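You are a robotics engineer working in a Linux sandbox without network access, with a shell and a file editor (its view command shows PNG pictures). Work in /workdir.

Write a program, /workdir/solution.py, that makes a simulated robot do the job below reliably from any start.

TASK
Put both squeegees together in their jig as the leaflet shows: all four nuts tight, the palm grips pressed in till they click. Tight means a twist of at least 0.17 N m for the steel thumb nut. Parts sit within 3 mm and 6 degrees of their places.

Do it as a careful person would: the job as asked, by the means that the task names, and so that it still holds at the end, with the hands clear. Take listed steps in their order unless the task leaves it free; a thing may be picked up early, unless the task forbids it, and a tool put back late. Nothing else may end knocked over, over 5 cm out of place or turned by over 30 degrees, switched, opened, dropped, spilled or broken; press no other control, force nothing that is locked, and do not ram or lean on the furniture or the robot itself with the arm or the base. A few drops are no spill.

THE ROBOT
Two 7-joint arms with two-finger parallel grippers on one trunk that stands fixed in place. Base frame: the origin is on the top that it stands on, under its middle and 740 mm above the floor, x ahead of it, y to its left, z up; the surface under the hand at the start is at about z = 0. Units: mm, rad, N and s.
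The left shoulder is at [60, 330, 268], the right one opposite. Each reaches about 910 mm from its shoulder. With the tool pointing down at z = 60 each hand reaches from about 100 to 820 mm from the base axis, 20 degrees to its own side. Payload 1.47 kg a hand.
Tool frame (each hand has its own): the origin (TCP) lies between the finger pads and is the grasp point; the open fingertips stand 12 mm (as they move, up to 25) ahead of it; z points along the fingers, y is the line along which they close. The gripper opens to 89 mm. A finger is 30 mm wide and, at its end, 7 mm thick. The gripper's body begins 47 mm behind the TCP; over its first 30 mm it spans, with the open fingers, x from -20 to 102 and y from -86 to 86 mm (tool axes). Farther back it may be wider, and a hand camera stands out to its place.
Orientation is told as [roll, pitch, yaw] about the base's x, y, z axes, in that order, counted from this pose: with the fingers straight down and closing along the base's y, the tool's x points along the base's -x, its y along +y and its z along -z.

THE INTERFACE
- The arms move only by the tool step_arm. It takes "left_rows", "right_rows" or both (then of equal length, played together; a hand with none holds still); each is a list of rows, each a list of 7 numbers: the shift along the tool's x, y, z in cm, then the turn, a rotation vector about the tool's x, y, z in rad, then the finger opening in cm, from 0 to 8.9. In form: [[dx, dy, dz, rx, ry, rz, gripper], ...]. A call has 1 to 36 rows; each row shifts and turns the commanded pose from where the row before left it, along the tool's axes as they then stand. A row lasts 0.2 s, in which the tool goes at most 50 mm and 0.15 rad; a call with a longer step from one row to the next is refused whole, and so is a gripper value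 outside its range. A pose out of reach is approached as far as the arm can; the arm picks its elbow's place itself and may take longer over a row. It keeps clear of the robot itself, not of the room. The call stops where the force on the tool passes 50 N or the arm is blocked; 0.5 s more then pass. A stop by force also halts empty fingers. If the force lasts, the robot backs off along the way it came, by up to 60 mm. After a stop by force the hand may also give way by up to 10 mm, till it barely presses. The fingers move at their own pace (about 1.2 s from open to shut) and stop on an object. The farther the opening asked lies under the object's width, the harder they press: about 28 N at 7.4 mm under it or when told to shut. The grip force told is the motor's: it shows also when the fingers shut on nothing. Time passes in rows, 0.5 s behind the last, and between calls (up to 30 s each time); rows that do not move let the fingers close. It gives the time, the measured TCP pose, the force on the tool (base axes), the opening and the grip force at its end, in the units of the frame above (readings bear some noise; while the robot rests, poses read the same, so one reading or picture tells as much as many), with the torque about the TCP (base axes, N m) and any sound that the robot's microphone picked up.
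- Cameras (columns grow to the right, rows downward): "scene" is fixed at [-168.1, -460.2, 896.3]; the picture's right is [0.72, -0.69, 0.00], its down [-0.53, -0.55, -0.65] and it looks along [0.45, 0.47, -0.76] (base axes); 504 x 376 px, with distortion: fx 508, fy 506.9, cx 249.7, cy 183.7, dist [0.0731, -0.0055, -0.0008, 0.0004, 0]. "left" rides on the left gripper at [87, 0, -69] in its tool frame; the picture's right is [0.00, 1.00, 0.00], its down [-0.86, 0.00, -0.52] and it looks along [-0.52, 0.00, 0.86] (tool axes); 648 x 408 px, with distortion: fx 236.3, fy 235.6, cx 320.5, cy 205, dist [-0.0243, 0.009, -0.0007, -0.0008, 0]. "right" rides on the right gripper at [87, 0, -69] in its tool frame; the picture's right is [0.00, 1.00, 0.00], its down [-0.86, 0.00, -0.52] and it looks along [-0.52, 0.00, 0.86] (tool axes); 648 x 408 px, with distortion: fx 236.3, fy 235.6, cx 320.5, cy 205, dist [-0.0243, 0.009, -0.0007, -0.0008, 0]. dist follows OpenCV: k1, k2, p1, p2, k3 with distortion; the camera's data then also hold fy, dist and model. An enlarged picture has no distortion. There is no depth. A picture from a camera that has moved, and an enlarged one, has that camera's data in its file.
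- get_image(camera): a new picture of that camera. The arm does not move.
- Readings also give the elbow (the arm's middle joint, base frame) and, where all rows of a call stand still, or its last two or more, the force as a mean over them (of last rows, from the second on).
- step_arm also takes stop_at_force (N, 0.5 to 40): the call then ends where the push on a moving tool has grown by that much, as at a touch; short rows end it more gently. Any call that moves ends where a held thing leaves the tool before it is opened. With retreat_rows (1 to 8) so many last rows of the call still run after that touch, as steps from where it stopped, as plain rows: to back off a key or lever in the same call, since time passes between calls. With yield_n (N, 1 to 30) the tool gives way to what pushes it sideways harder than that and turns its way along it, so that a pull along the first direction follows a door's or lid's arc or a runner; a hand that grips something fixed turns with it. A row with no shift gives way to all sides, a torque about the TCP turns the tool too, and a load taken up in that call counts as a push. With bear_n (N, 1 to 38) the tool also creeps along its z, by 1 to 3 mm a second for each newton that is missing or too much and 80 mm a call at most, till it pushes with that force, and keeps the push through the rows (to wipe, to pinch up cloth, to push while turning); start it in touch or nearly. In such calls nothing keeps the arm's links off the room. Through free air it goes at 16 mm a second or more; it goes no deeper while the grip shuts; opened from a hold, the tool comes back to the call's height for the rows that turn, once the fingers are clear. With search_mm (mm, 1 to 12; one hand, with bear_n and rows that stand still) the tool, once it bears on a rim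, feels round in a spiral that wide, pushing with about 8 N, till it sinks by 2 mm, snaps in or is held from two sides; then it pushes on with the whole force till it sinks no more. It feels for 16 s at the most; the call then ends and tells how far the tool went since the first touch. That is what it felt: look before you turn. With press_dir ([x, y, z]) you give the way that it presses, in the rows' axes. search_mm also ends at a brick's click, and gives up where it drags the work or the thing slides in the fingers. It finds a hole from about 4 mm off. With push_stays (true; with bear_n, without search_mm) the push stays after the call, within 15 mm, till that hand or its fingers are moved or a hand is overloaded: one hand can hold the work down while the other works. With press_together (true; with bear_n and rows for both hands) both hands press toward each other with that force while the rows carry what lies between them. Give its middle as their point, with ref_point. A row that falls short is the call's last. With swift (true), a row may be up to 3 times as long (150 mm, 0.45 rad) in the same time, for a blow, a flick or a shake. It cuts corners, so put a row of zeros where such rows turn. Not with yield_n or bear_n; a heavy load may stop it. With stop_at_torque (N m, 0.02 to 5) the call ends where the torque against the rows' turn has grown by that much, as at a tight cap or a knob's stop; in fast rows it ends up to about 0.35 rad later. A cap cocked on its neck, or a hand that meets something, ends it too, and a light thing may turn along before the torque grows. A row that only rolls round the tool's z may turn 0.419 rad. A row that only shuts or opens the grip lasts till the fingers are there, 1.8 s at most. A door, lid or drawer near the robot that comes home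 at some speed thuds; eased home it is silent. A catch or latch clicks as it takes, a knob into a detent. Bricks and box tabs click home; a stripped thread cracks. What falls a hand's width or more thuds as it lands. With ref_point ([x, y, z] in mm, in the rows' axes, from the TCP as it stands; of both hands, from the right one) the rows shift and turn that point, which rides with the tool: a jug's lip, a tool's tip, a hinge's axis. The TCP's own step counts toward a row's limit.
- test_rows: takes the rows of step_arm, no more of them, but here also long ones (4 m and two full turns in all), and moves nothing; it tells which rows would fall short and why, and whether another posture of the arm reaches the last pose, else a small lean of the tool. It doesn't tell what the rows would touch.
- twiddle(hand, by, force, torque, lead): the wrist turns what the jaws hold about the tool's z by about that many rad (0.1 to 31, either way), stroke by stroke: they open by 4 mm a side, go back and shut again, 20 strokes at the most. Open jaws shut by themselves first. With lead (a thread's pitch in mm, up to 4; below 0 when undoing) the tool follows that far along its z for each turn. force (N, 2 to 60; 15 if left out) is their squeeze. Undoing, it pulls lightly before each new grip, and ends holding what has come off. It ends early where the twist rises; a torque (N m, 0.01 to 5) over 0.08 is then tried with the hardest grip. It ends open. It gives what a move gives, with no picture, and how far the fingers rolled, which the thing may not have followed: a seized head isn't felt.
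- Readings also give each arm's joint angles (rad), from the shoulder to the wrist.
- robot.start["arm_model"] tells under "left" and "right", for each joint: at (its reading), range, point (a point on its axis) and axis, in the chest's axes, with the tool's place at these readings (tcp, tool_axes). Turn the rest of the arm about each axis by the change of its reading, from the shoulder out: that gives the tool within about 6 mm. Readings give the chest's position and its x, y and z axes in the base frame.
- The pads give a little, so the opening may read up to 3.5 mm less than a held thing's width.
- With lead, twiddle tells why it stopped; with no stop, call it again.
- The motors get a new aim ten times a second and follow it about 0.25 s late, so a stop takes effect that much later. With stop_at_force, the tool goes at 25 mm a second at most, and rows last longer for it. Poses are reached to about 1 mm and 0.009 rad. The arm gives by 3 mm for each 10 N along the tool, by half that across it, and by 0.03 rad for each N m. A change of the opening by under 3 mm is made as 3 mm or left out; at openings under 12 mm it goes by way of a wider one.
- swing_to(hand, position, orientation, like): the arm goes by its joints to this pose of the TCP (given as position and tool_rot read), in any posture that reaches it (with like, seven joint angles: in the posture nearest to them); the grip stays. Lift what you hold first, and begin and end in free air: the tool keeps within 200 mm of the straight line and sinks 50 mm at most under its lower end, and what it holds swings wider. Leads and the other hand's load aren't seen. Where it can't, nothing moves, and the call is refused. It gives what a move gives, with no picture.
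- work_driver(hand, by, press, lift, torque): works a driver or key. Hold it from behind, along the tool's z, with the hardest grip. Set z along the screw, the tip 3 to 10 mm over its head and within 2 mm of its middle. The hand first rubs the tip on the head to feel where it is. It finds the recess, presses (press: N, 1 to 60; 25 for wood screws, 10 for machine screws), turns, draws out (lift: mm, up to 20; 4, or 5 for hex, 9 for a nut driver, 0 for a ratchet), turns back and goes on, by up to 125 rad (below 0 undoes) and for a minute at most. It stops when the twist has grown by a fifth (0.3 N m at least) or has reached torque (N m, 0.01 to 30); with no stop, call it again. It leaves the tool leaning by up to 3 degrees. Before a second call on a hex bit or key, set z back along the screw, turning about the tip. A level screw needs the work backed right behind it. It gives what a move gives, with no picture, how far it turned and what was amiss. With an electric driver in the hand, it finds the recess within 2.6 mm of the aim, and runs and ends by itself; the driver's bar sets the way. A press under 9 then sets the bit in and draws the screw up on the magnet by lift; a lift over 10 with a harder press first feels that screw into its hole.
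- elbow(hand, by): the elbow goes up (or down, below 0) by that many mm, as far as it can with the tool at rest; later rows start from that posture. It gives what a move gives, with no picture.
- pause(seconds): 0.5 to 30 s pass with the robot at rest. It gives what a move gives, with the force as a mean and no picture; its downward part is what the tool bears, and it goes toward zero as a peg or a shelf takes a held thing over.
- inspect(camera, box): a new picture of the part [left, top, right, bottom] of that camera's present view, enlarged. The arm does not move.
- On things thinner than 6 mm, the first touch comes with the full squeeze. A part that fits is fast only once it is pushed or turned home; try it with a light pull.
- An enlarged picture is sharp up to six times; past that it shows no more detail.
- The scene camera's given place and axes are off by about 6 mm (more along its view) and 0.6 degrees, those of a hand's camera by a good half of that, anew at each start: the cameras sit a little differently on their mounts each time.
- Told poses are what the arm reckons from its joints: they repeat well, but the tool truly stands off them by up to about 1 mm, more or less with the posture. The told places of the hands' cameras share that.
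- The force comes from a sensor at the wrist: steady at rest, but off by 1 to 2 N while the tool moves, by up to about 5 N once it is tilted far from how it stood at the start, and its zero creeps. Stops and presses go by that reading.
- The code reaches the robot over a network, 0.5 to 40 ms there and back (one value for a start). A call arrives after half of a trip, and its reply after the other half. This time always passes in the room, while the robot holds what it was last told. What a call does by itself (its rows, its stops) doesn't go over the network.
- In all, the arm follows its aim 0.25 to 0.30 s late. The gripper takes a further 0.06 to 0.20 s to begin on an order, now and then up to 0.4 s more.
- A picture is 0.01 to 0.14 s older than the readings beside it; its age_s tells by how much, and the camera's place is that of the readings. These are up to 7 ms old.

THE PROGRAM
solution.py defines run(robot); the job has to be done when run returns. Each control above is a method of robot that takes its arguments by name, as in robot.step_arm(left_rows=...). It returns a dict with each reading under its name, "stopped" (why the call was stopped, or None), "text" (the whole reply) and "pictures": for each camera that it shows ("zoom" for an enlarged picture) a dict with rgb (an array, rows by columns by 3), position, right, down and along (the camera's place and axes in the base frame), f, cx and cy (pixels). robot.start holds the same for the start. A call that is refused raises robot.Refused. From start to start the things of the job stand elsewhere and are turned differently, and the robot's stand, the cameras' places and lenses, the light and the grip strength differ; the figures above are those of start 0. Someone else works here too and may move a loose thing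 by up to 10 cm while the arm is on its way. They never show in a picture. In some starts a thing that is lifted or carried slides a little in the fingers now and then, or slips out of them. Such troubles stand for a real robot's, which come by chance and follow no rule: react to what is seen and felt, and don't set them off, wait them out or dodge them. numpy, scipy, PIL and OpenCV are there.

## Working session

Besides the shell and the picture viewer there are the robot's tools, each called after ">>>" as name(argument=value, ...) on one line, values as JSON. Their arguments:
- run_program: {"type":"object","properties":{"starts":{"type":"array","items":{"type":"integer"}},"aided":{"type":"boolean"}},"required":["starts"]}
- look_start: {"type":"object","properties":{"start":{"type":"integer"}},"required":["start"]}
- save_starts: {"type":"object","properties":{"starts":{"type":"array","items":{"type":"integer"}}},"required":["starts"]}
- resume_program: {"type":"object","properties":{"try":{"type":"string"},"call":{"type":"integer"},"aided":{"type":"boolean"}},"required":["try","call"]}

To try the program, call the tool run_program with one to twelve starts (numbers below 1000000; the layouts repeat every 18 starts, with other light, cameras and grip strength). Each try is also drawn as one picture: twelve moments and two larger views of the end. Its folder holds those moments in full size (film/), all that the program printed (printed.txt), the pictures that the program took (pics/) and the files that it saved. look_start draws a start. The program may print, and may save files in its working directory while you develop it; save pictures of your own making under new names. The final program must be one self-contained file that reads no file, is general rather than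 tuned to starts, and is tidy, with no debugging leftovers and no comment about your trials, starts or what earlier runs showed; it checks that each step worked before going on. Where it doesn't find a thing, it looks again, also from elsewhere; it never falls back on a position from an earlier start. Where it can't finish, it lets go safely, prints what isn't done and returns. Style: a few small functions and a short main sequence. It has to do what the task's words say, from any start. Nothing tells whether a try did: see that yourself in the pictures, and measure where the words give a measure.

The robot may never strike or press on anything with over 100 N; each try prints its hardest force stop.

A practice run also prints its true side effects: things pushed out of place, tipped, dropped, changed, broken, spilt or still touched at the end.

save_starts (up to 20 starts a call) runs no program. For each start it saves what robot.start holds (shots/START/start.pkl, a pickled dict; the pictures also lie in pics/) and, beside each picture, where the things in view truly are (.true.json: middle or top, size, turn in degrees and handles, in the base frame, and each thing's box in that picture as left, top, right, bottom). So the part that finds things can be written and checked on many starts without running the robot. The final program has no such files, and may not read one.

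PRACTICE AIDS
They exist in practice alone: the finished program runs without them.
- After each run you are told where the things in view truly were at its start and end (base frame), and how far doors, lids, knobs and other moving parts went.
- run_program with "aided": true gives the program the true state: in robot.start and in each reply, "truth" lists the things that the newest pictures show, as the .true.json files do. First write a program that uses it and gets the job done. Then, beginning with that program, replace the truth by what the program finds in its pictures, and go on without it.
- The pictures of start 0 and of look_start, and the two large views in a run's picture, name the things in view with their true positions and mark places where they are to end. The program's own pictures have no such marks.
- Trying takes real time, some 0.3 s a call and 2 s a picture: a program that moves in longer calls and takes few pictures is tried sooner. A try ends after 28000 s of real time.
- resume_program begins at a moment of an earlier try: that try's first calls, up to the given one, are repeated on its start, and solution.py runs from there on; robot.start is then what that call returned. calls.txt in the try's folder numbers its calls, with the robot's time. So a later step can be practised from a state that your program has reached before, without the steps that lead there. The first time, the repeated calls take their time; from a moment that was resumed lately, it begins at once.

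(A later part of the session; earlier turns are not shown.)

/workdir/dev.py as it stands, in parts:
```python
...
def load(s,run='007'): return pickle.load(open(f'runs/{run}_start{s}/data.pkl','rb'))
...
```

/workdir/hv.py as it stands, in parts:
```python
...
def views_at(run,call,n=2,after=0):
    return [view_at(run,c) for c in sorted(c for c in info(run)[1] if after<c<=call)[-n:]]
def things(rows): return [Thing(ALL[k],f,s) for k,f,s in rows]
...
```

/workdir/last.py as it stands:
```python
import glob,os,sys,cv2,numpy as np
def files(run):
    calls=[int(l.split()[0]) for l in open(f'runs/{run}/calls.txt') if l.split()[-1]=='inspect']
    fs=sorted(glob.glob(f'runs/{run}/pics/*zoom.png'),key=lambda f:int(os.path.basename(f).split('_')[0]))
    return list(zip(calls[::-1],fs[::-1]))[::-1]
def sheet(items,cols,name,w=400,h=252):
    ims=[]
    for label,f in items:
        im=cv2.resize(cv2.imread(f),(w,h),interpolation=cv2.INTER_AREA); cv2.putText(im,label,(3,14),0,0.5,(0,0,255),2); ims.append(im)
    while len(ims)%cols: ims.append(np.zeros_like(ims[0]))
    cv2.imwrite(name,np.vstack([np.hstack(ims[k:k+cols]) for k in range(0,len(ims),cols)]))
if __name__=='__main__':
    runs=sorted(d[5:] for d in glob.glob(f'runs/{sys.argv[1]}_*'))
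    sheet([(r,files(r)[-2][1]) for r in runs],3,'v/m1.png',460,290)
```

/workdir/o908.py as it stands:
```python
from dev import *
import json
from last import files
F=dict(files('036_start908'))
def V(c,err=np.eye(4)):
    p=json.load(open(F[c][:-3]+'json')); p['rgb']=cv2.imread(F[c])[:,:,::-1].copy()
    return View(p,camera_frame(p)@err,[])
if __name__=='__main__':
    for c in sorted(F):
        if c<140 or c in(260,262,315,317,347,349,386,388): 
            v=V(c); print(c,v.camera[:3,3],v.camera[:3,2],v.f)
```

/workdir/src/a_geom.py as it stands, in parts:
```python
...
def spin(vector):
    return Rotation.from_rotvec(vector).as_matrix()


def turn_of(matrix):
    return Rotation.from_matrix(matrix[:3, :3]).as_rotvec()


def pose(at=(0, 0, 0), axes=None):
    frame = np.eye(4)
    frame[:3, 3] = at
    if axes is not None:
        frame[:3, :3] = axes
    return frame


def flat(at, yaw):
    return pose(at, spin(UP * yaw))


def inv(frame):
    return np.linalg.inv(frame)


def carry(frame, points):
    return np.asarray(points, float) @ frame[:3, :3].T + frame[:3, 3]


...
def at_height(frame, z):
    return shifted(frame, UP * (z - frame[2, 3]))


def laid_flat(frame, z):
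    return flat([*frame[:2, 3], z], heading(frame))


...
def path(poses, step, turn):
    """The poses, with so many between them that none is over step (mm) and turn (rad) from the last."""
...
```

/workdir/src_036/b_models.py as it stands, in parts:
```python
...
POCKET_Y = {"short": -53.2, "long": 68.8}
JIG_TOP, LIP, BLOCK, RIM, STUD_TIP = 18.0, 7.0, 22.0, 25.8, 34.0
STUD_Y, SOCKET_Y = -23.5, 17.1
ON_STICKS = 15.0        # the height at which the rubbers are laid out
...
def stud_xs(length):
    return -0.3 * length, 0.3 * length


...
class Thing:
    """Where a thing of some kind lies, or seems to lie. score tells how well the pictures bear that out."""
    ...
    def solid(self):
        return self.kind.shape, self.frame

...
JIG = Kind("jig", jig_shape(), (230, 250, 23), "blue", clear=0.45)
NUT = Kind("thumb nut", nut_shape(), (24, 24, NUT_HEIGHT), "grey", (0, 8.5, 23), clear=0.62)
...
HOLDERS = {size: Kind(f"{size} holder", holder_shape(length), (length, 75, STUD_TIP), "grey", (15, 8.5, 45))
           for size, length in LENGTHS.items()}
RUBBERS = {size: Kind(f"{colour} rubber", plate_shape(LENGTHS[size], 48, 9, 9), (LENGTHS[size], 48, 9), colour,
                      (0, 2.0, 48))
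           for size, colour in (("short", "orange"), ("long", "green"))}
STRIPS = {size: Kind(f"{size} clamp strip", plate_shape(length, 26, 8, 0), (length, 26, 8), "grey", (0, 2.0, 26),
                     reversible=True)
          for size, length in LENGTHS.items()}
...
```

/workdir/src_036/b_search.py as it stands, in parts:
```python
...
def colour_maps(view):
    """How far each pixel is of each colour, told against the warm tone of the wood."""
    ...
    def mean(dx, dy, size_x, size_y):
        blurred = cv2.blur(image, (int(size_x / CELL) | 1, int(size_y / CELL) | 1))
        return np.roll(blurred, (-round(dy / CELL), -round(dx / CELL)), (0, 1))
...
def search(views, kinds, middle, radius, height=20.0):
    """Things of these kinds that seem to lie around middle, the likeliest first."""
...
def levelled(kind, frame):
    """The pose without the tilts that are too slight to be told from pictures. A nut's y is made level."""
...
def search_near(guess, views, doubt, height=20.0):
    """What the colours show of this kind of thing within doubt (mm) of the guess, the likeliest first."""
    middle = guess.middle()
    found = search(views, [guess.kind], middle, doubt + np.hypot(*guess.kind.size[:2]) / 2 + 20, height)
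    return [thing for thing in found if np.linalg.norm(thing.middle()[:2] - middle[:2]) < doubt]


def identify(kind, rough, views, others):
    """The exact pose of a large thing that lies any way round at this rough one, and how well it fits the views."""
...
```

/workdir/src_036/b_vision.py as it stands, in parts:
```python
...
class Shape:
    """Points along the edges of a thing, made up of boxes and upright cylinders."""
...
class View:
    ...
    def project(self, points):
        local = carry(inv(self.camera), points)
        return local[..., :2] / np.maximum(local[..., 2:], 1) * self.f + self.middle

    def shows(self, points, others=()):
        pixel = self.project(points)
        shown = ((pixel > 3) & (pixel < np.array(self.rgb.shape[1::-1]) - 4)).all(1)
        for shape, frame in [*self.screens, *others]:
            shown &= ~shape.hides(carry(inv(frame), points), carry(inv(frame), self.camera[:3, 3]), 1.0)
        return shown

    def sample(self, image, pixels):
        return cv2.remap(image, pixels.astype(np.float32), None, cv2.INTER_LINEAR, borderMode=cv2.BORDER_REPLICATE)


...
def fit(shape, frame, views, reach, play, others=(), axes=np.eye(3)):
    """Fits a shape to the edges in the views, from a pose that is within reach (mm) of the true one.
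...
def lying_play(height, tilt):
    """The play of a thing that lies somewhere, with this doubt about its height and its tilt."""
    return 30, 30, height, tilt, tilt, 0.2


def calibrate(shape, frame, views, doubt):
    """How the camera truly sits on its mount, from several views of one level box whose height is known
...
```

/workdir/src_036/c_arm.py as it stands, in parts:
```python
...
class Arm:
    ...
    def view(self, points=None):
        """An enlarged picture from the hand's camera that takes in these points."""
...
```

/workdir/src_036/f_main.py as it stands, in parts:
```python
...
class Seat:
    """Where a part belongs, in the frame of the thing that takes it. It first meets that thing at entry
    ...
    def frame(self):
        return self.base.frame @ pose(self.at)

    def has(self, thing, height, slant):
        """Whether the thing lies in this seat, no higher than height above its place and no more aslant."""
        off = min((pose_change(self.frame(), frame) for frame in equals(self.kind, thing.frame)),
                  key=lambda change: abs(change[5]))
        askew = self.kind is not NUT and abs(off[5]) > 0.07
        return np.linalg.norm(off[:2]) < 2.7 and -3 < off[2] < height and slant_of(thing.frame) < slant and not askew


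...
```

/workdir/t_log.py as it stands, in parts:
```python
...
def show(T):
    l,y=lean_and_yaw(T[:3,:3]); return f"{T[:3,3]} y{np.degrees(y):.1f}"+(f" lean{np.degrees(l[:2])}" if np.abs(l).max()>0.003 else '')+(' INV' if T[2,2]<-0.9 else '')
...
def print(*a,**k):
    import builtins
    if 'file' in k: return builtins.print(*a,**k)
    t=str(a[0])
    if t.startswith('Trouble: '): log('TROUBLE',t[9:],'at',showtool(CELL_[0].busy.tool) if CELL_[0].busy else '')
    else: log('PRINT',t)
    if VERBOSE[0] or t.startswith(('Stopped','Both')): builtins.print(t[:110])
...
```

```bash
cd /workdir && cat > chk2.py <<'E'
from hv import *
from multiprocessing import Pool
def coloured(thing,views,others):
    kind=thing.kind
    top=carry(thing.frame,np.mgrid[-0.46:0.46:24j,-0.42:0.42:8j,1:1:1j].reshape(3,-1).T*kind.size)
    shown=[view.sample(colour_maps(view)[kind.colour],view.project(top)[None])[0][view.shows(top,others)] for view in views]
    return float(np.concatenate(shown).mean())
def cases(R,vs,others):
    K=R.kind
    f,s0=fit(K.shape,R.frame,vs,4,lying_play(3,0.03),others)
    out=[(round(s0,2),round(coloured(Thing(K,f),vs,others),2))]
    for x in stud_xs(K.size[0]):
        for a in (-1,1):
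            ang=a*18/(0.6*K.size[0]); piv=pose([x,9,0]); d=piv@flat([0,0,0],ang)@inv(piv)
            place=R.frame@d; oth=[(s,place@inv(R.frame)@f) for s,f in others]
            f,s=fit(K.shape,place,vs,4,lying_play(3,0.03),oth)
            seat=Seat(K,Thing(K,place),(0,0,0),1,1)
            if seat.has(Thing(K,levelled(K,f)),2.7,0.04): out.append((round(s,2),round(coloured(Thing(K,f),vs,oth),2)))
    return out
def job(run):
    out=[]; kind=None
    if not os.path.exists(f'runs/{run}/views.pkl'): return out
    for l in open(f'runs/{run}/log.txt'):
        if 'FIND' in l: kind=l.split('FIND')[1].strip()
        m=re.match(r'\[(\d+) .*check True .* sc ([\d.]+)',l)
        if m and 'rubber' in kind:
            c=int(m[1])
            try:
                st=pickle.load(open([f for f in sorted(glob.glob(f'runs/{run}/state*.pkl')) if int(f[-8:-4])>=c][0],'rb'))
                vs=views_at(run,c,2)
            except Exception as e: continue
            A=things(st['assembly']); 
            if A[-1].kind.name!=kind: continue
            out.append((run,kind,cases(A[-1],vs,[t.solid() for t in A[:-1]])))
    return out
if __name__=='__main__':
    runs=sorted(d[5:] for d in glob.glob('runs/026_*')+glob.glob('runs/029_*')+glob.glob('runs/035_*'))
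    with Pool(2) as p: R=sum(p.map(job,runs),[])
    print('true',[(r[2][0][1],float(r[2][0][0]),r[1][:5],r[0]) for r in sorted(R,key=lambda r:r[2][0][1])[:10]])
    print('wrong',sorted((w[1] for r in R for w in r[2][1:]),reverse=True)[:20])
    import o908
    EL,ER=pickle.load(open('e908.pkl','rb')); H,K=HOLDERS['long'],RUBBERS['long']
    h=flat([189.5,-66,18],np.radians(83.3))
    for cs,E in (((260,262),ER),((315,317),EL),((347,349),EL),((386,388),ER)):
        vs=[o908.V(c,E) for c in cs]
        print(cases(Thing(K,h@pose([0,STUD_Y-9,LIP])),vs,[(H.shape,h)]))
E
time python chk2.py
```

```text
true [(1.0, 0.72, 'green', '026_start541'), (1.0, 0.73, 'orang', '026_start541'), (1.0, 0.65, 'green', '026_start544'), (1.0, 0.75, 'orang', '026_start544'), (1.0, 0.68, 'green', '026_start547'), (1.0, 0.67, 'orang', '026_start547'), (1.0, 0.52, 'green', '026_start548'), (1.0, 0.63, 'orang', '026_start548'), (1.0, 0.67, 'green', '026_start549'), (1.0, 0.74, 'orang', '026_start549')]
wrong [0.9, 0.88, 0.87, 0.87, 0.87, 0.87, 0.87, 0.86, 0.86, 0.86, 0.86, 0.86, 0.86, 0.86, 0.86, 0.86, 0.85, 0.85, 0.85, 0.85]
[(np.float64(0.46), 1.0)]
[(np.float64(0.49), 0.98)]
[(np.float64(0.5), 0.98), (np.float64(0.3), 0.88)]
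[(np.float64(0.48), 1.0)]
real	0m45.871s
user	1m29.243s
sys	0m1.630s
```

```bash
cd /workdir && for s in 909 913 906 902; do echo == $s; cat runs/036_start$s/printed.txt; grep -n twiddle runs/036_start$s/calls.txt | awk '{printf "%s ", $1}' | sed 's/[0-9]*://g'; echo; done; python - <<'E'
from last import *
f=files('036_start909'); print([c for c,_ in f])
g=[(str(c),p) for c,p in f if 330<c<620]
print(len(g)); sheet(g[:48],6,'v/m1.png',270,170)
E
```

```text
== 909
Trouble: the long clamp strip is not fast in its place
Trouble: the thumb nut is not fast in its place
Trouble: the palm grip is no longer where it was
Both squeegees are put together.
483 484 485 486 515 516 584 585 586 587 654 655 656 657 658 659 734 735 736 737 
== 913
Trouble: the green rubber slipped out of the fingers
Trouble: the thumb nut slipped out of the fingers
Trouble: the thumb nut is no longer where it was
Trouble: the thumb nut is not fast in its place
Both squeegees are put together.
460 461 462 463 534 535 536 537 702 703 704 705 706 707 708 709 710 731 732 775 776 777 778 
== 906
Trouble: the thumb nut slipped out of the fingers
Trouble: the thumb nut slipped out of the fingers
Trouble: the right arm falls short of its goal
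Both squeegees are put together.
448 449 450 451 589 590 591 592 676 677 678 679 721 722 723 724 
== 902
Trouble: the right arm does not get down far enough
Both squeegees are put together.
436 437 438 439 507 508 509 510 602 603 604 605 648 649 650 651 
[13, 16, 19, 22, 27, 30, 33, 36, 41, 44, 47, 50, 54, 57, 62, 66, 69, 72, 76, 79, 84, 88, 91, 94, 99, 102, 105, 108, 111, 113, 118, 120, 126, 137, 140, 143, 154, 156, 161, 163, 170, 182, 186, 189, 197, 199, 202, 204, 211, 219, 222, 225, 242, 244, 247, 249, 257, 268, 271, 274, 292, 294, 299, 301, 307, 315, 318, 321, 339, 341, 344, 346, 349, 351, 354, 356, 373, 375, 381, 383, 390, 399, 402, 405, 421, 423, 427, 429, 435, 451, 453, 459, 467, 470, 473, 490, 492, 495, 497, 500, 502, 505, 507, 520, 522, 525, 527, 533, 548, 550, 557, 568, 571, 574, 591, 593, 598, 600, 606, 619, 621, 627, 635, 638, 641, 663, 665, 670, 672, 675, 677, 680, 682, 688, 701, 703, 709, 720, 723, 726, 741, 743, 748, 750, 757, 765, 768, 771, 787, 789, 798, 804, 806, 809, 811, 817, 819, 825, 834, 837, 840]
52
```

View /workdir/v/m1.png

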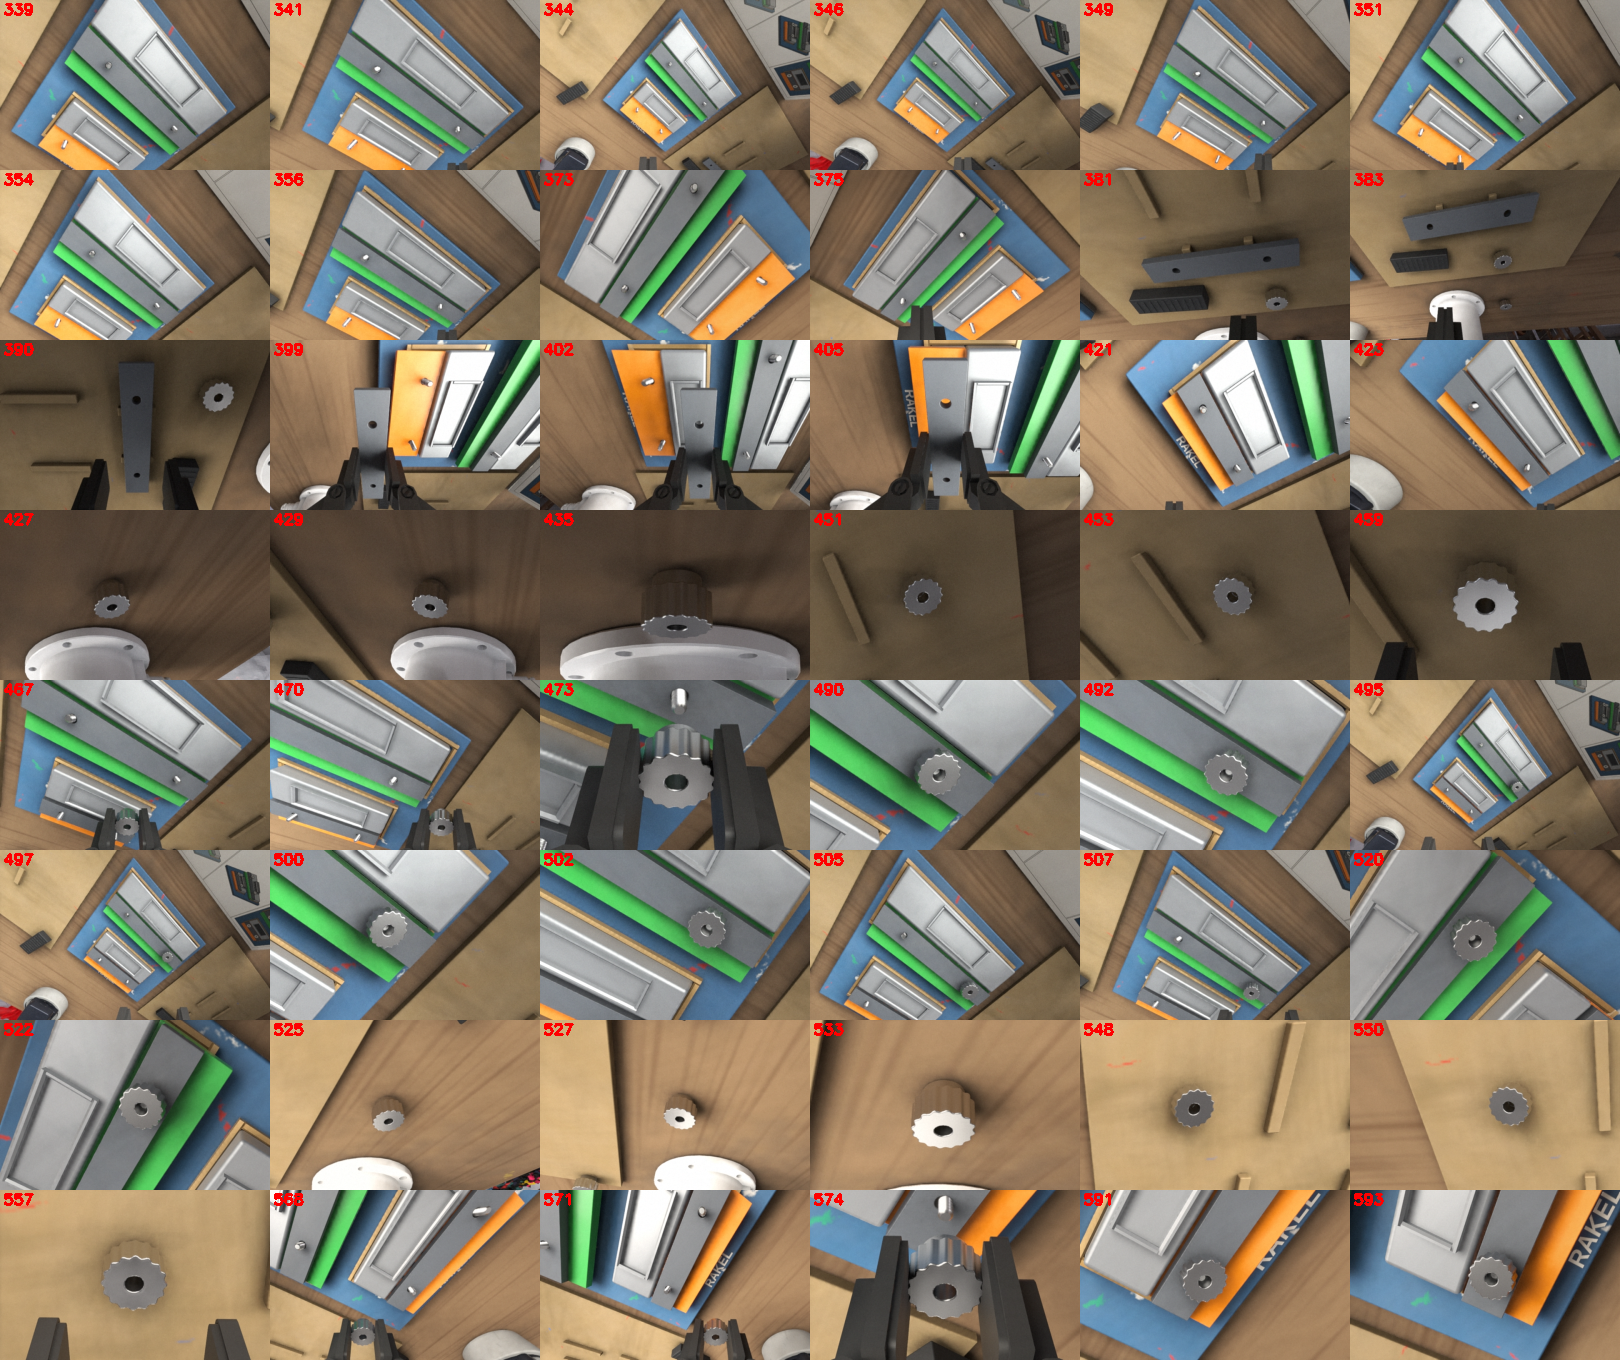

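```bash
cd /workdir && cat > o909.py <<'E'
import o908
from o908 import *
o908.F.clear(); o908.F.update(files('036_start909'))
def calib(cs):
    views=[V(c) for c in cs]
    found=search(views,list(RUBBERS.values()),np.array([330,np.sign(views[0].camera[1,3])*300,0]),250)
    g=max(found,key=lambda t:t.score)
    rough=search_near(g,views,25)[0]
    box=Shape().box(*rough.kind.shape.boxes[0])
    e,f,s=calibrate(box,rough.frame,views,30); print('free z',f[2,3],e[:3,3])
    if abs(f[2,3]-ON_STICKS)<3.5:
        r,_,s=calibrate(box,at_height(f,ON_STICKS),views,0.001); e=e@r
    print(g.kind.name,show(f),e[:3,3],np.degrees(turn_of(e)),s); return e
EL=calib([41,44,47,50,54,57]); ER=calib([62,66,69,72,76,79])
H,R,S=HOLDERS['long'],RUBBERS['long'],STRIPS['long']
vs=[V(339,ER),V(341,ER)]; print([v.camera[:3,3] for v in vs])
vj=[V(344,ER),V(346,ER)]
g=max(search(vj,[JIG],np.array([300,0,0]),300,18),key=lambda t:t.score); j=identify(JIG,g.frame,vj,[]); print(show(j.frame),j.score)
h0=laid_flat(j.frame,0)@pose([0,POCKET_Y['long'],JIG_TOP])
for cs,E in (((339,341),ER),((349,351),ER),((354,356),ER),((373,375),EL),((490,492),ER),((500,502),ER),((520,522),EL)):
    vs=[V(c,E) for c in cs]
    rub=(R.shape,h0@pose([0,STUD_Y-9,LIP])); st=(S.shape,h0@pose([0,STUD_Y,LIP+9]))
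    h,hs=fit(H.shape,h0,vs,4,lying_play(0.5,0.001),[rub,st])
    h2,hs2=fit(H.shape,h0,vs,4,lying_play(4,0.001),[rub,st])
    place=h0@pose([0,STUD_Y,LIP+9])
    r,rs=fit(S.shape,place,vs,4,lying_play(3,0.03),[(H.shape,h0),rub])
    print(cs,'holder',show(h),round(hs,2),'free z',round(h2[2,3],1),'| strip',(inv(place)@r)[:3,3],np.degrees(turn_of(inv(place)@r)),round(rs,2))
    if cs[0]>400:
        for x in (-60,60):
            place=h0@pose([x,STUD_Y,LIP+17]); r,rs=fit(NUT.shape,place,vs,4,lying_play(3,0.03),[(H.shape,h0),rub,st])
            if rs>0.4: print('     nut',(inv(place)@r)[:3,3],np.degrees(turn_of(inv(place)@r)),round(rs,2))
E
python o909.py
```

```text
free z 15.554756978841386 [-1.19 -1.23  2.16]
orange rubber [337.87 226.1   15.55] yaw 89.46 lean [0. 0.] [-1.42 -1.17  2.54] [ 0.55 -0.13 -0.02] 0.5908466223995137
free z 14.220339096947137 [ 2.02 -2.77  1.45]
green rubber [ 338.64 -364.35   14.22] yaw 89.87 lean [-0.  0.] [ 2.27 -2.37  0.85] [-0.21  0.07 -0.11] 0.5281863846604489
[array([377.29,   8.52, 259.84]), array([457.29, -51.68, 260.04])]
[319.32 -69.18  -0.01] yaw -90.07 lean [0. 0.] 0.5805675361351618
(339, 341) holder [389.05 -65.61  18.1 ] yaw -89.70 lean [ 0. -0.] 0.62 free z 21.2 | strip [-3.03  0.78  2.53] [-0.61  1.36 -0.02] 0.75
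(349, 351) holder [389.18 -65.39  18.09] yaw -89.68 lean [ 0. -0.] 0.61 free z 21.8 | strip [-3.06  0.89  2.65] [-0.49  1.22  0.  ] 0.65
(354, 356) holder [388.89 -65.61  18.17] yaw -89.66 lean [0. 0.] 0.59 free z 19.1 | strip [-3.09  0.56  2.13] [-0.78  1.    0.15] 0.66
(373, 375) holder [389.31 -65.38  18.09] yaw -90.29 lean [0. 0.] 0.55 free z 20.4 | strip [-3.66  0.55  1.55] [-0.62  1.22 -0.48] 0.74
(490, 492) holder [389.23 -69.96  18.03] yaw -90.32 lean [-0. -0.] 0.79 free z 18.1 | strip [1.02 0.81 0.27] [-0.24  0.04 -0.33] 0.85
     nut [0.61 0.9  0.16] [-0.04 -0.18 -0.02] 0.81
(500, 502) holder [389.07 -72.21  17.87] yaw -90.31 lean [0. 0.] 0.73 free z 17.3 | strip [ 0.82  0.52 -0.15] [-0.31 -0.14 -0.3 ] 0.89
     nut [0.31 0.78 0.26] [ 0.06 -0.02  0.05] 0.78
(520, 522) holder [386.89 -69.62  18.07] yaw -90.74 lean [-0.  0.] 0.67 free z 15.0 | strip [2.35 1.36 1.57] [ 0.15  0.01 -0.66] 0.83
     nut [-0.3   0.86  0.26] [ 0.16 -0.05 -3.96] 0.74
```

```bash
cd /workdir && cat >> o909.py <<'E'
print()
for cs,E in (((154,156),EL),((154,156),ER),((219,222),ER),((242,244),ER),((315,318),ER),((339,341),ER),((373,375),EL),((399,402),ER),((467,470),ER),((490,492),ER)):
    vs=[V(c,E) for c in cs]
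    oth=[(R.shape,h0@pose([0,STUD_Y-9,LIP]))]*(cs[0]>230)+[(S.shape,h0@pose([0,STUD_Y,LIP+9]))]*(cs[0]>330)
    h,hs=fit(H.shape,h0,vs,4,lying_play(3,0.03),oth)
    jj,js=fit(JIG.shape,j.frame,vs,4,lying_play(0.5,0.001),oth+[(H.shape,h0)])
    print(cs,vs[0].camera[:3,3],'holder',(inv(h0)@h)[:3,3],np.degrees(turn_of(inv(h0)@h)),round(hs,2),'jig',(inv(j.frame)@jj)[:3,3],round(js,2))
E
python o909.py | tail -10; python - <<'E'
from last import *
f=dict(files('036_start909'))
sheet([(str(c),f[c]) for c in (154,156,242,244,339,341)],2,'v/m1.png',800,504)
E
sed -n 315,340p runs/036_start909/calls.txt | awk '{printf "%s | ", $0}'
```

```text
(154, 156) [394.4  -92.26 270.81] holder [-3.72  0.49  0.61] [-0.48  1.34 -0.4 ] 0.64 jig [-1.52 -0.01  0.08] 0.56
(154, 156) [392.76 -96.07 271.64] holder [-1.56 -3.65  3.29] [-0.53  1.1  -0.08] 0.64 jig [ 0.42 -4.79  0.31] 0.52
(219, 222) [303.57  -1.12 174.83] holder [-2.25  0.6   0.85] [-0.11 -0.13  0.74] 0.53 jig [-0.    0.54  0.18] 0.53
(242, 244) [369.38   8.54 254.81] holder [-4.13  1.85  2.03] [0.48 0.54 0.24] 0.58 jig [0.12 0.12 0.01] 0.59
(315, 318) [312.24  -2.59 174.02] holder [-3.27  1.04  0.49] [-0.06 -0.23  0.44] 0.6 jig [ 0.43  0.49 -0.02] 0.57
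(339, 341) [377.29   8.52 259.84] holder [-5.    2.29  3.66] [-0.47  0.91  0.17] 0.66 jig [ 0.14  0.03 -0.01] 0.64
(373, 375) [366.74 -88.69 260.21] holder [-4.38  1.5   1.38] [ 0.42  0.83 -0.42] 0.63 jig [-1.64  0.02  0.07] 0.53
(399, 402) [190.57  -6.92 173.63] holder [-2.58  1.54  0.26] [0.08 0.36 0.94] 0.72 jig [ 0.3   0.7  -0.09] 0.6
(467, 470) [394.91 -48.16 174.33] holder [-3.29  1.54  1.35] [-0.33  0.63  0.04] 0.65 jig [-0.02  0.58  0.03] 0.52
(490, 492) [384.49 -53.81 233.04] holder [0.68 1.18 0.  ] [ 0.15 -0.08 -0.27] 0.81 jig [0.05 0.32 0.01] 0.82
315 476.8 s inspect | 316 476.9 s test_rows | 317 479.1 s step_arm | 318 479.1 s inspect | 319 479.7 s test_rows | 320 481.6 s step_arm | 321 481.6 s inspect | 322 483.1 s step_arm | 323 484.4 s step_arm | 324 485.8 s step_arm | 325 488.8 s step_arm | 326 490.1 s step_arm | 327 491.1 s step_arm | 328 492.4 s step_arm | 329 493.8 s step_arm | 330 493.8 s test_rows | 331 495.5 s step_arm | 332 499.4 s step_arm | 333 501.9 s step_arm | 334 503.3 s step_arm | 335 503.3 s test_rows | 336 504.8 s step_arm | 337 504.8 s test_rows | 338 508.0 s step_arm | 339 508.0 s inspect | 340 509.8 s step_arm | 
```

View /workdir/v/m1.png

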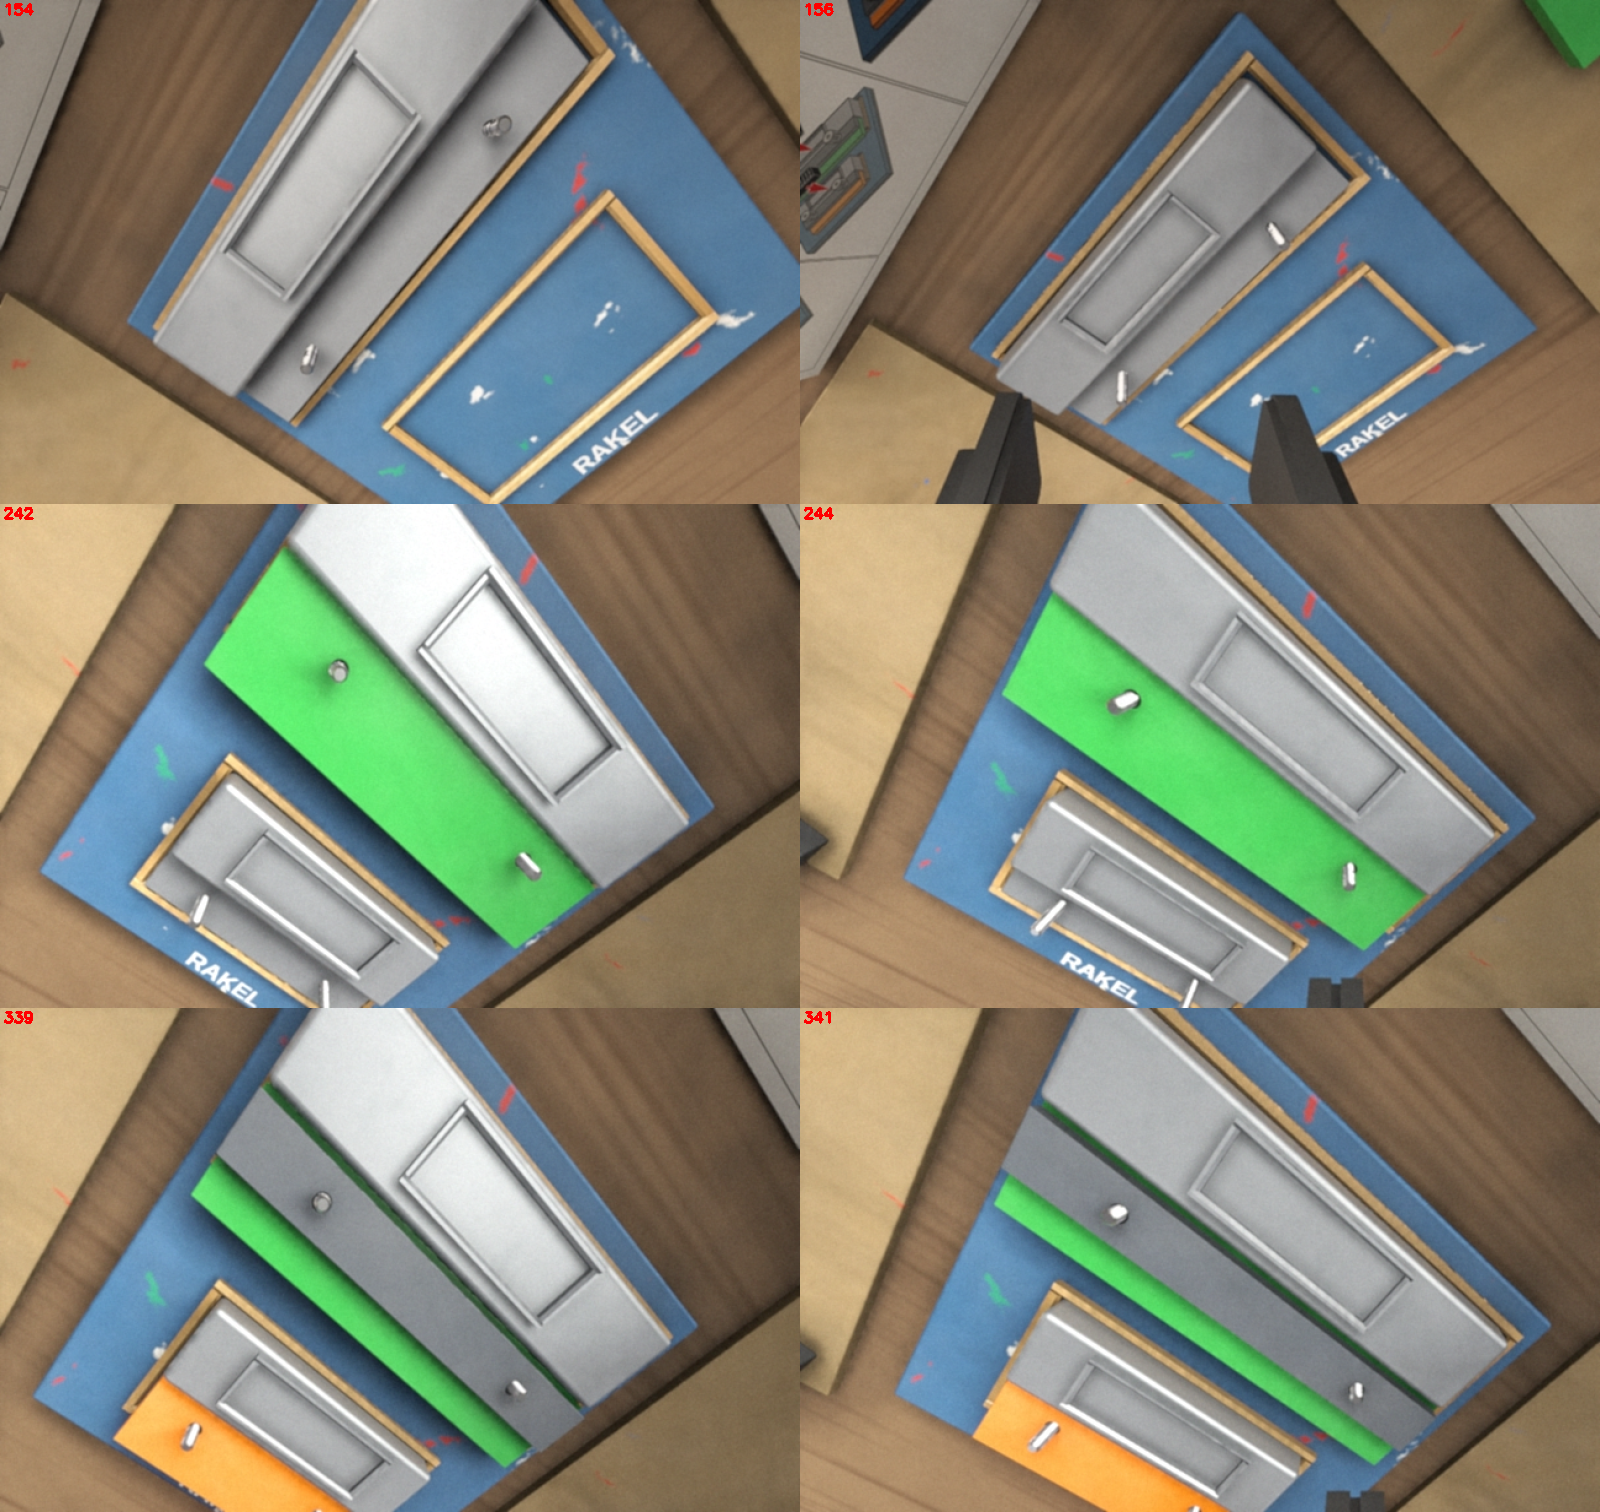

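```bash
cd /workdir; python - <<'E'
import glob,re,numpy as np
rows=[]
for f in sorted(glob.glob('/workdir/runs/0[123][0-9]_*/log.txt')):
    r=f.split('/')[3]
    if int(r[:3])<20: continue
    kind=None; hist=[]
    for l in open(f):
        if 'FIND' in l: kind=l.split('FIND')[1].strip(); hist=[]
        if 'lowered' in l or 'pressed' in l: hist.append(re.sub(r'\s+',' ',l.split(']',1)[1].strip()))
        m=re.search(r'check (True|False) \[(.*?)\]r\[(.*?)\] sc ([\d.]+)',l)
        if m and 'holder' in kind:
            p=np.array(m[2].split(),float); a=np.array(m[3].split(),float); rows.append((kind[:5],r,m[1],p,a,float(m[4]),hist[-2:]))
print(len(rows))
for k in ('long ','short'):
    R=[r for r in rows if r[0]==k]
    P=np.array([np.r_[r[3],r[4]] for r in R]); print(k,len(R),'med',np.median(P,0),'p90',np.percentile(np.abs(P),90,0))
    for r in sorted(R,key=lambda r:-abs(r[4][1]))[:9]: print('  ',r[1:6],r[6][-1][:90])
E
grep -n "def lower_to" -A32 src/c_arm.py;  grep -n "def press" -A16 src/c_arm.py; grep -n "def sweep" -A16 src/c_arm.py; grep -n "def let_go" -A16 src/c_arm.py
```

```text
121
long  59 med [0.2 0.5 0.2 0.  0.2 0. ] p90 [0.8  1.12 1.2  0.4  0.4  0.3 ]
   ('035_start735', 'True', array([-0.7, -0. , -2.4]), array([-0.3,  0.7, -0.2]), 0.71) lowered True over goal 3.7 part vs seat [1.1 0.1 0.7]r[-0.2 0.4 -0.1]
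   ('023_start0', 'True', array([-0.3, -0.2, -0.7]), array([-0.3,  0.6, -0. ]), 0.74) lowered True over goal 3.8 part vs seat [0.5 0.2 0.8]r[-0. 0. -0.2]
   ('023_start4', 'True', array([-0.5,  0.5, -0.5]), array([ 0. ,  0.6, -0.1]), 0.75) lowered True over goal 3.3 part vs seat [0.4 0.1 0.4]r[-0.3 0. -0. ]
   ('035_start731', 'True', array([-0.4,  0. , -1.6]), array([-0.2,  0.6, -0.2]), 0.68) lowered True over goal 2.9 part vs seat [ 0.4 -0.5 0. ]r[-0.6 -0.2 0.2]
   ('035_start722', 'True', array([-0.5, -0.1, -0.7]), array([-0.1,  0.5, -0.3]), 0.71) lowered True over goal 5.0 part vs seat [ 0.3 -0.1 2. ]r[-0.1 0.3 0. ]
   ('020_start365', 'True', array([0.5, 1. , 0.4]), array([ 0.1,  0.4, -0.2]), 0.73) lowered True over goal 3.7 part vs seat [ 0.9 -0.2 0.7]r[ 0. 0.1 -0.2]
   ('026_start553', 'True', array([0.7, 0.1, 0.2]), array([-0.3,  0.4, -0. ]), 0.68) lowered True over goal 4.2 part vs seat [-0.5 0.6 1.1]r[ 0.3 -0.2 0.1]
   ('026_start557', 'True', array([-1.4, -0.4, -0.1]), array([ 0.5, -0.4,  0.1]), 0.67) pressed by [-0.5 -0.6 -5.4] part vs seat [-1.3 -1.1 -1.5]r[-0.3 1. 0.6]
   ('035_start721', 'True', array([-0.2,  0.7,  0.8]), array([0.4, 0.4, 0.1]), 0.77) lowered True over goal 4.8 part vs seat [-0.5 0.4 1.8]r[ 0.1 -0.3 0.1]
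short 62 med [ 0.   0.4  0.1 -0.1 -0.1  0. ] p90 [0.69 0.8  1.   0.49 0.4  0.3 ]
   ('020_start365', 'True', array([-0.4,  0.2, -0.3]), array([ 0.3, -0.5,  0. ]), 0.67) lowered True over goal 4.1 part vs seat [-0.5 0.2 1.1]r[ 0.1 -0.3 0.1]
   ('023_start1', 'True', array([-1.1,  1.2,  1.2]), array([-0.3,  0.5, -0.3]), 0.71) lowered True over goal 3.7 part vs seat [-0.3 0.2 0.8]r[-0.2 -0. -0.1]
   ('026_start541', 'True', array([-0.8,  0.9,  1.8]), array([ 0. ,  0.5, -0.1]), 0.76) lowered True over goal 3.6 part vs seat [-0.3 -0.5 0.6]r[ 0. 0. -0.]
   ('020_start360', 'True', array([0.4, 0.4, 0.1]), array([ 0.1, -0.4, -0. ]), 0.72) lowered True over goal 4.5 part vs seat [-0.2 0.2 1.5]r[-0.1 0.2 0.1]
   ('023_start15', 'True', array([ 0. ,  0.1, -0.5]), array([ 0.2, -0.4,  0.2]), 0.67) lowered True over goal 3.5 part vs seat [-0. -0.2 0.6]r[-0.4 0.1 0.2]
   ('026_start541', 'False', array([-1.1,  0.6,  3. ]), array([-1.2,  0.4, -0.3]), 0.74) pressed by [ 0.2 -1. -5. ] part vs seat [ 0.2 0.2 -0.7]r[ 0.1 1. -0.9]
   ('029_start1', 'True', array([-0.9,  1. ,  1.6]), array([-0.1,  0.4, -0.2]), 0.73) lowered True over goal 3.9 part vs seat [-0. 0.2 0.9]r[-0. 0.1 -0.1]
   ('035_start722', 'True', array([-0.4,  0.3, -0.5]), array([-0. , -0.4,  0.2]), 0.73) lowered True over goal 3.9 part vs seat [0.3 0.5 0.9]r[0.1 0.1 0.3]
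   ('035_start725', 'True', array([-0. ,  0.2, -0.2]), array([-0. , -0.4, -0.1]), 0.72) lowered True over goal 3.4 part vs seat [-0.6 0.2 0.5]r[-0.3 -0. -0.1]
95:    def lower_to(self, height, step=2.0, way_up=UP):
96-        """Goes down to this height, or till it touches. Tells whether it touched."""
97-        goal = shifted(self.aim, way_up * (height - self.aim[2, 3]))
98-        rows = self.rows([goal], max(step, (self.aim[2, 3] - height) / 32), 1)
99-        touched = bool(self.send(rows + self.still(2), stop_at_force=5))
100-        if not touched and self.tool[2, 3] > height + 3:
101-            self.aim = self.tool
102-            raise Trouble(f"the {self.side} arm does not get down far enough")
103-        self.aim = shifted(goal, way_up * (self.tool[2, 3] - height)) if touched else goal
104-        return touched
105-
106-    def ease_elbow(self):
107-        """Swings a sharply bent elbow aside, so that the hand can go down close to the shoulder, and raises
108-        it again afterwards, since the first joint would run out of range with it."""
109-        bend, swivel = self.joints[3], abs(self.joints[2])
110-        cramped = bend > 3.05 and self.elbow[2] > 420 and self.tool[2, 3] < TRAVEL_HEIGHT + 4
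111-        if cramped or 2.3 < bend < 2.95 and swivel > 0.7:
112-            try:
113-                self.read(self.robot.elbow(hand=self.side, by=-90 if cramped else 100))
114-            except self.robot.Refused as refusal:
115-                print(f"The {self.side} elbow stays where it is: {refusal}")
116-
117-    def way_up(self, tool):
118-        """The shift for each mm of height above this pose: straight up or, beside the arm's foot, outward too."""
119-        outward = np.r_[tool[:2, 3] - self.shoulder, 0]
120-        return UP + unit(outward) * (np.linalg.norm(outward) < 120)
121-
122-    def above(self, tool, height):
123-        return shifted(tool, height * self.way_up(tool))
124-
125-    def raised(self, tool):
126-        """This pose, lifted till the hand and its load pass over all parts."""
127-        lowest = carry(tool, self.load.corners(25 * self.hold.rough))[:, 2].min() if self.load else np.inf
138:    def press(self, force, rows, **options):
139-        """Bears straight down through the rows."""
140-        self.send(rows, bear_n=force, press_dir=(-self.aim[2, :3]).tolist(), **options)
141-        self.aim = pose(self.tool[:3, 3], self.aim[:3, :3])
142-
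143-    def sweep(self, shift, bearing):
144-        """Goes sideways, bearing down or else till it meets resistance."""
145-        rows = self.rows([shifted(self.aim, shift)], 3.5, 1) + self.still(2)
146-        if bearing:
147-            return self.press(7, self.still(2) + rows)
148-        self.send(rows, stop_at_force=9)
149-        self.aim = self.tool
150-        self.move(shifted(self.aim, -2 * unit(shift)))
151-
152-    def twist(self, by, torque):
153-        """Screws on what stands between the fingers. Returns the robot's report of why it stopped."""
154-        stopped = self.read(self.robot.twiddle(hand=self.side, by=by, lead=1.0, torque=torque))["stopped"]
143:    def sweep(self, shift, bearing):
144-        """Goes sideways, bearing down or else till it meets resistance."""
145-        rows = self.rows([shifted(self.aim, shift)], 3.5, 1) + self.still(2)
146-        if bearing:
147-            return self.press(7, self.still(2) + rows)
148-        self.send(rows, stop_at_force=9)
149-        self.aim = self.tool
150-        self.move(shifted(self.aim, -2 * unit(shift)))
151-
152-    def twist(self, by, torque):
153-        """Screws on what stands between the fingers. Returns the robot's report of why it stopped."""
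154-        stopped = self.read(self.robot.twiddle(hand=self.side, by=by, lead=1.0, torque=torque))["stopped"]
155-        self.aim, self.opening = self.tool, self.width
156-        return stopped or ""
157-
158-    def grip(self, opening):
159-        if min(opening, 89) != self.opening:
163:    def let_go(self, thing):
164-        """Opens the fingers, and notes where the thing that they held is left."""
165-        thing.frame, thing.score, self.load = self.tool @ self.load.frame, LEFT_THERE, None
166-        self.grip(self.hold.width + 7 + 10 * self.hold.rough)
167-
168-    def yaw(self):
169-        return lean_and_yaw(self.aim[:3, :3] @ FINGERS_DOWN)[1]
170-
171-    def bearing(self, point):
172-        x, y = point[:2] - self.shoulder
173-        return np.arctan2(y, x)
174-
175-    def outward(self, tool):
176-        """The yaw at which the camera is on the far side of the hand, when it stands at this pose."""
177-        return self.bearing(carry(tool, [0, 0, -150])) + np.pi
178-
179-    def wrist_turn(self, tool):
```

```bash
cd /workdir && sed -n 143,156p runs/036_start909/calls.txt | awk '{printf "%s | ", $0}'; echo; cat > chk3.py <<'E'
from hv import *
from multiprocessing import Pool
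def measure(K,jig,y,vs,others):
    place=jig@pose([0,y,JIG_TOP])
    f,s=fit(K.shape,place,vs,4,lying_play(3,0.03),[(JIG.shape,jig)]+others)
    f2,s2=fit(K.shape,f,vs,2,lying_play(3,0.03),[(JIG.shape,jig)]+others)
    j,sj=fit(JIG.shape,jig,vs,2,lying_play(3,0.03),[(K.shape,f)]+others)
    a=inv(place)@f; b=inv(j@pose([0,y,JIG_TOP]))@f2
    return np.r_[a[:3,3],np.degrees(turn_of(a)),s],np.r_[b[:3,3],np.degrees(turn_of(b)),sj]
def job(run):
    out=[]; kind=None
    if not os.path.exists(f'runs/{run}/views.pkl'): return out
    for l in open(f'runs/{run}/log.txt'):
        if 'FIND' in l: kind=l.split('FIND')[1].strip()
        m=re.match(r'\[(\d+) .*check True .* sc ([\d.]+)',l)
        if m and 'holder' in kind:
            c=int(m[1])
            try:
                st=pickle.load(open([f for f in sorted(glob.glob(f'runs/{run}/state*.pkl')) if int(f[-8:-4])>=c][0],'rb'))
                vs=views_at(run,c,2)
            except Exception as e: continue
            A=things(st['assembly']); 
            if A[-1].kind.name!=kind: continue
            out.append((run,kind,*measure(A[-1].kind,A[0].frame,POCKET_Y[kind.split()[0]],vs,[t.solid() for t in A[1:-1]])))
    return out
if __name__=='__main__':
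    runs=sorted(d[5:] for d in glob.glob('runs/026_*')+glob.glob('runs/029_*')+glob.glob('runs/035_*'))
    with Pool(2) as p: R=sum(p.map(job,runs),[])
    for k in ('long','short'):
        for i in (2,3):
            P=np.array([r[i] for r in R if k in r[1]]); print(k,len(P),'mean',P.mean(0),'sd',P.std(0),'max',np.abs(P).max(0))
    import o908
    from last import files
    o908.F.clear(); o908.F.update(files('036_start909'))
    EL=pose([-1.42,-1.17,2.54],spin(np.radians([0.55,-0.13,-0.02])))
    vs=[o908.V(c,EL) for c in (154,156)]
    j=fit(JIG.shape,flat([319.3,-69.2,0],np.radians(-90.07)),vs,4,lying_play(0.5,0.001))[0]
    print(*measure(HOLDERS['long'],j,POCKET_Y['long'],vs,[]))
E
time python chk3.py
```

```text
143 244.1 s inspect | 144 245.7 s step_arm | 145 247.1 s step_arm | 146 248.4 s step_arm | 147 249.8 s step_arm | 148 252.2 s step_arm | 149 253.6 s step_arm | 150 255.1 s step_arm | 151 256.6 s step_arm | 152 256.6 s test_rows | 153 259.2 s step_arm | 154 259.2 s inspect | 155 261.0 s step_arm | 156 261.0 s inspect | 
long 36 mean [ 0.07  0.41 -0.06 -0.04  0.15 -0.02  0.74] sd [0.63 0.49 0.76 0.2  0.24 0.16 0.03] max [2.33 1.98 2.37 0.46 0.68 0.33 0.81]
long 36 mean [ 0.09  0.36  0.01  0.03  0.27 -0.    0.65] sd [0.4  0.33 0.71 0.26 0.3  0.12 0.04] max [0.91 0.99 2.   0.61 1.07 0.28 0.76]
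short 36 mean [-0.08  0.37  0.17 -0.   -0.13  0.04  0.72] sd [0.41 0.33 0.52 0.24 0.22 0.15 0.04] max [0.98 0.95 1.8  0.64 0.55 0.31 0.79]
short 36 mean [-0.16  0.26  0.22  0.09 -0.21  0.04  0.68] sd [0.41 0.26 0.45 0.23 0.31 0.19 0.05] max [1.36 1.   1.65 0.69 0.92 0.44 0.78]
[-2.77  0.41  0.53 -0.44  1.34  0.07  0.64] [-2.66  0.2   1.37 -0.21  2.04 -0.01  0.58]
real	0m46.205s
user	1m25.289s
sys	0m2.086s
```

```bash
cd /workdir && cat ed.py | head -20; python - <<'E'
from ed import *
import inspect; print(inspect.signature(edit))
E
cat t_opt.py 2>/dev/null | head; cat t_drop.py | head -40
```

```text
def edit(p,*pairs):
    s=open(p).read()
    for a,b in pairs:
        assert s.count(a)==1,(p,a,s.count(a))
        s=s.replace(a,b)
    open(p,'w').write(s)
def cut(p,a,b,new=''):
    s=open(p).read(); i=s.index(a); j=s.index(b,i) if b else len(s); open(p,'w').write(s[:i]+new+s[j:])
(p, *pairs)
DROP['p']=0
RESUME={'13':('029_start13',463),'15':('029_start15',836),'9':('029_start9',865)}[os.getcwd().split('start')[-1]] if 'start' in os.getcwd() else None
import os
DROP=dict(p=0.7,kinds=None,left=None,seen=defaultdict(int),skip_tight=True); RNG=np.random.default_rng(sum(map(ord,os.getcwd()))*7919+int(time.time()))
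@patch(None,'pick')
def _(old,cell,arm,thing,hold,grasp):
    k=thing.kind; done=sum(p.kind is k for p in cell.assembly); direct=not hold.rough and np.allclose(hold.rest,np.eye(4)); DROP['seen'][k.name,done]+=direct
    p=DROP['p'].get(k.name.split()[-1],0) if isinstance(DROP['p'],dict) else DROP['p']
    DROP['left']=int(RNG.integers(3,42)) if direct and DROP['seen'][k.name,done]<=DROP.get('n',1) and RNG.random()<p else None
    old(cell,arm,thing,hold,grasp)
@patch(Arm,'send')
def _(old,arm,rows,**o):
    if arm.load and DROP['left'] is not None and arm.opening==0 and not o:
        if DROP['left']<len(rows):
            n=DROP['left']; DROP['left']=None; w=arm.hold.width
            rows=[list(r) for r in (rows+arm.still(2))[:n+3]]
            for r in rows[n:]: r[6]=min(8.9,(w+7)/10)
            arm.read(arm.robot.step_arm(**{f'{arm.side}_rows':rows})); log('DROPPED',arm.load.kind.name,'row',n,'at',showtool(arm.tool))
            return old(arm,arm.still())
        DROP['left']-=len(rows)
    return old(arm,rows,**o)
@patch(None,'tighten')
def _(old,cell,arm,seat): return True if DROP['skip_tight'] else old(cell,arm,seat)
@patch(None,'seen_in_place')
def _(old,cell,seat): return True if seat.kind is NUT and DROP['skip_tight'] else old(cell,seat)
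FAILED=[]; TRIES=12
@patch(None,'fill')
def _(old,cell,*seats):
    seats=[s for s in seats if not any(s.base is b and (k in HOLDERS.values() or s.kind is not PALM_GRIP) for b,k in FAILED)]
    try:
        if seats: old(cell,*seats)
    except Trouble as t:
        log('FAILED',t); print('Stopped: '+str(t))
        for s in seats:
            if s.kind in HOLDERS.values(): s.part=Thing(s.kind,s.frame()); FAILED.append((s.part,s.kind))
            elif not s.kind.small: FAILED.append((s.base,s.kind))
def not_done(cell): return ''
@patch(None,'recover')
def _(old,cell,thing,seats):
    old(cell,thing,seats)
    if thing.score==LEFT_THERE:
        cell.look(thing,100); w=thing.kind.name.split(); T=[t for t in SPY[0].truth if all(x in t['name'] for x in w)]
```

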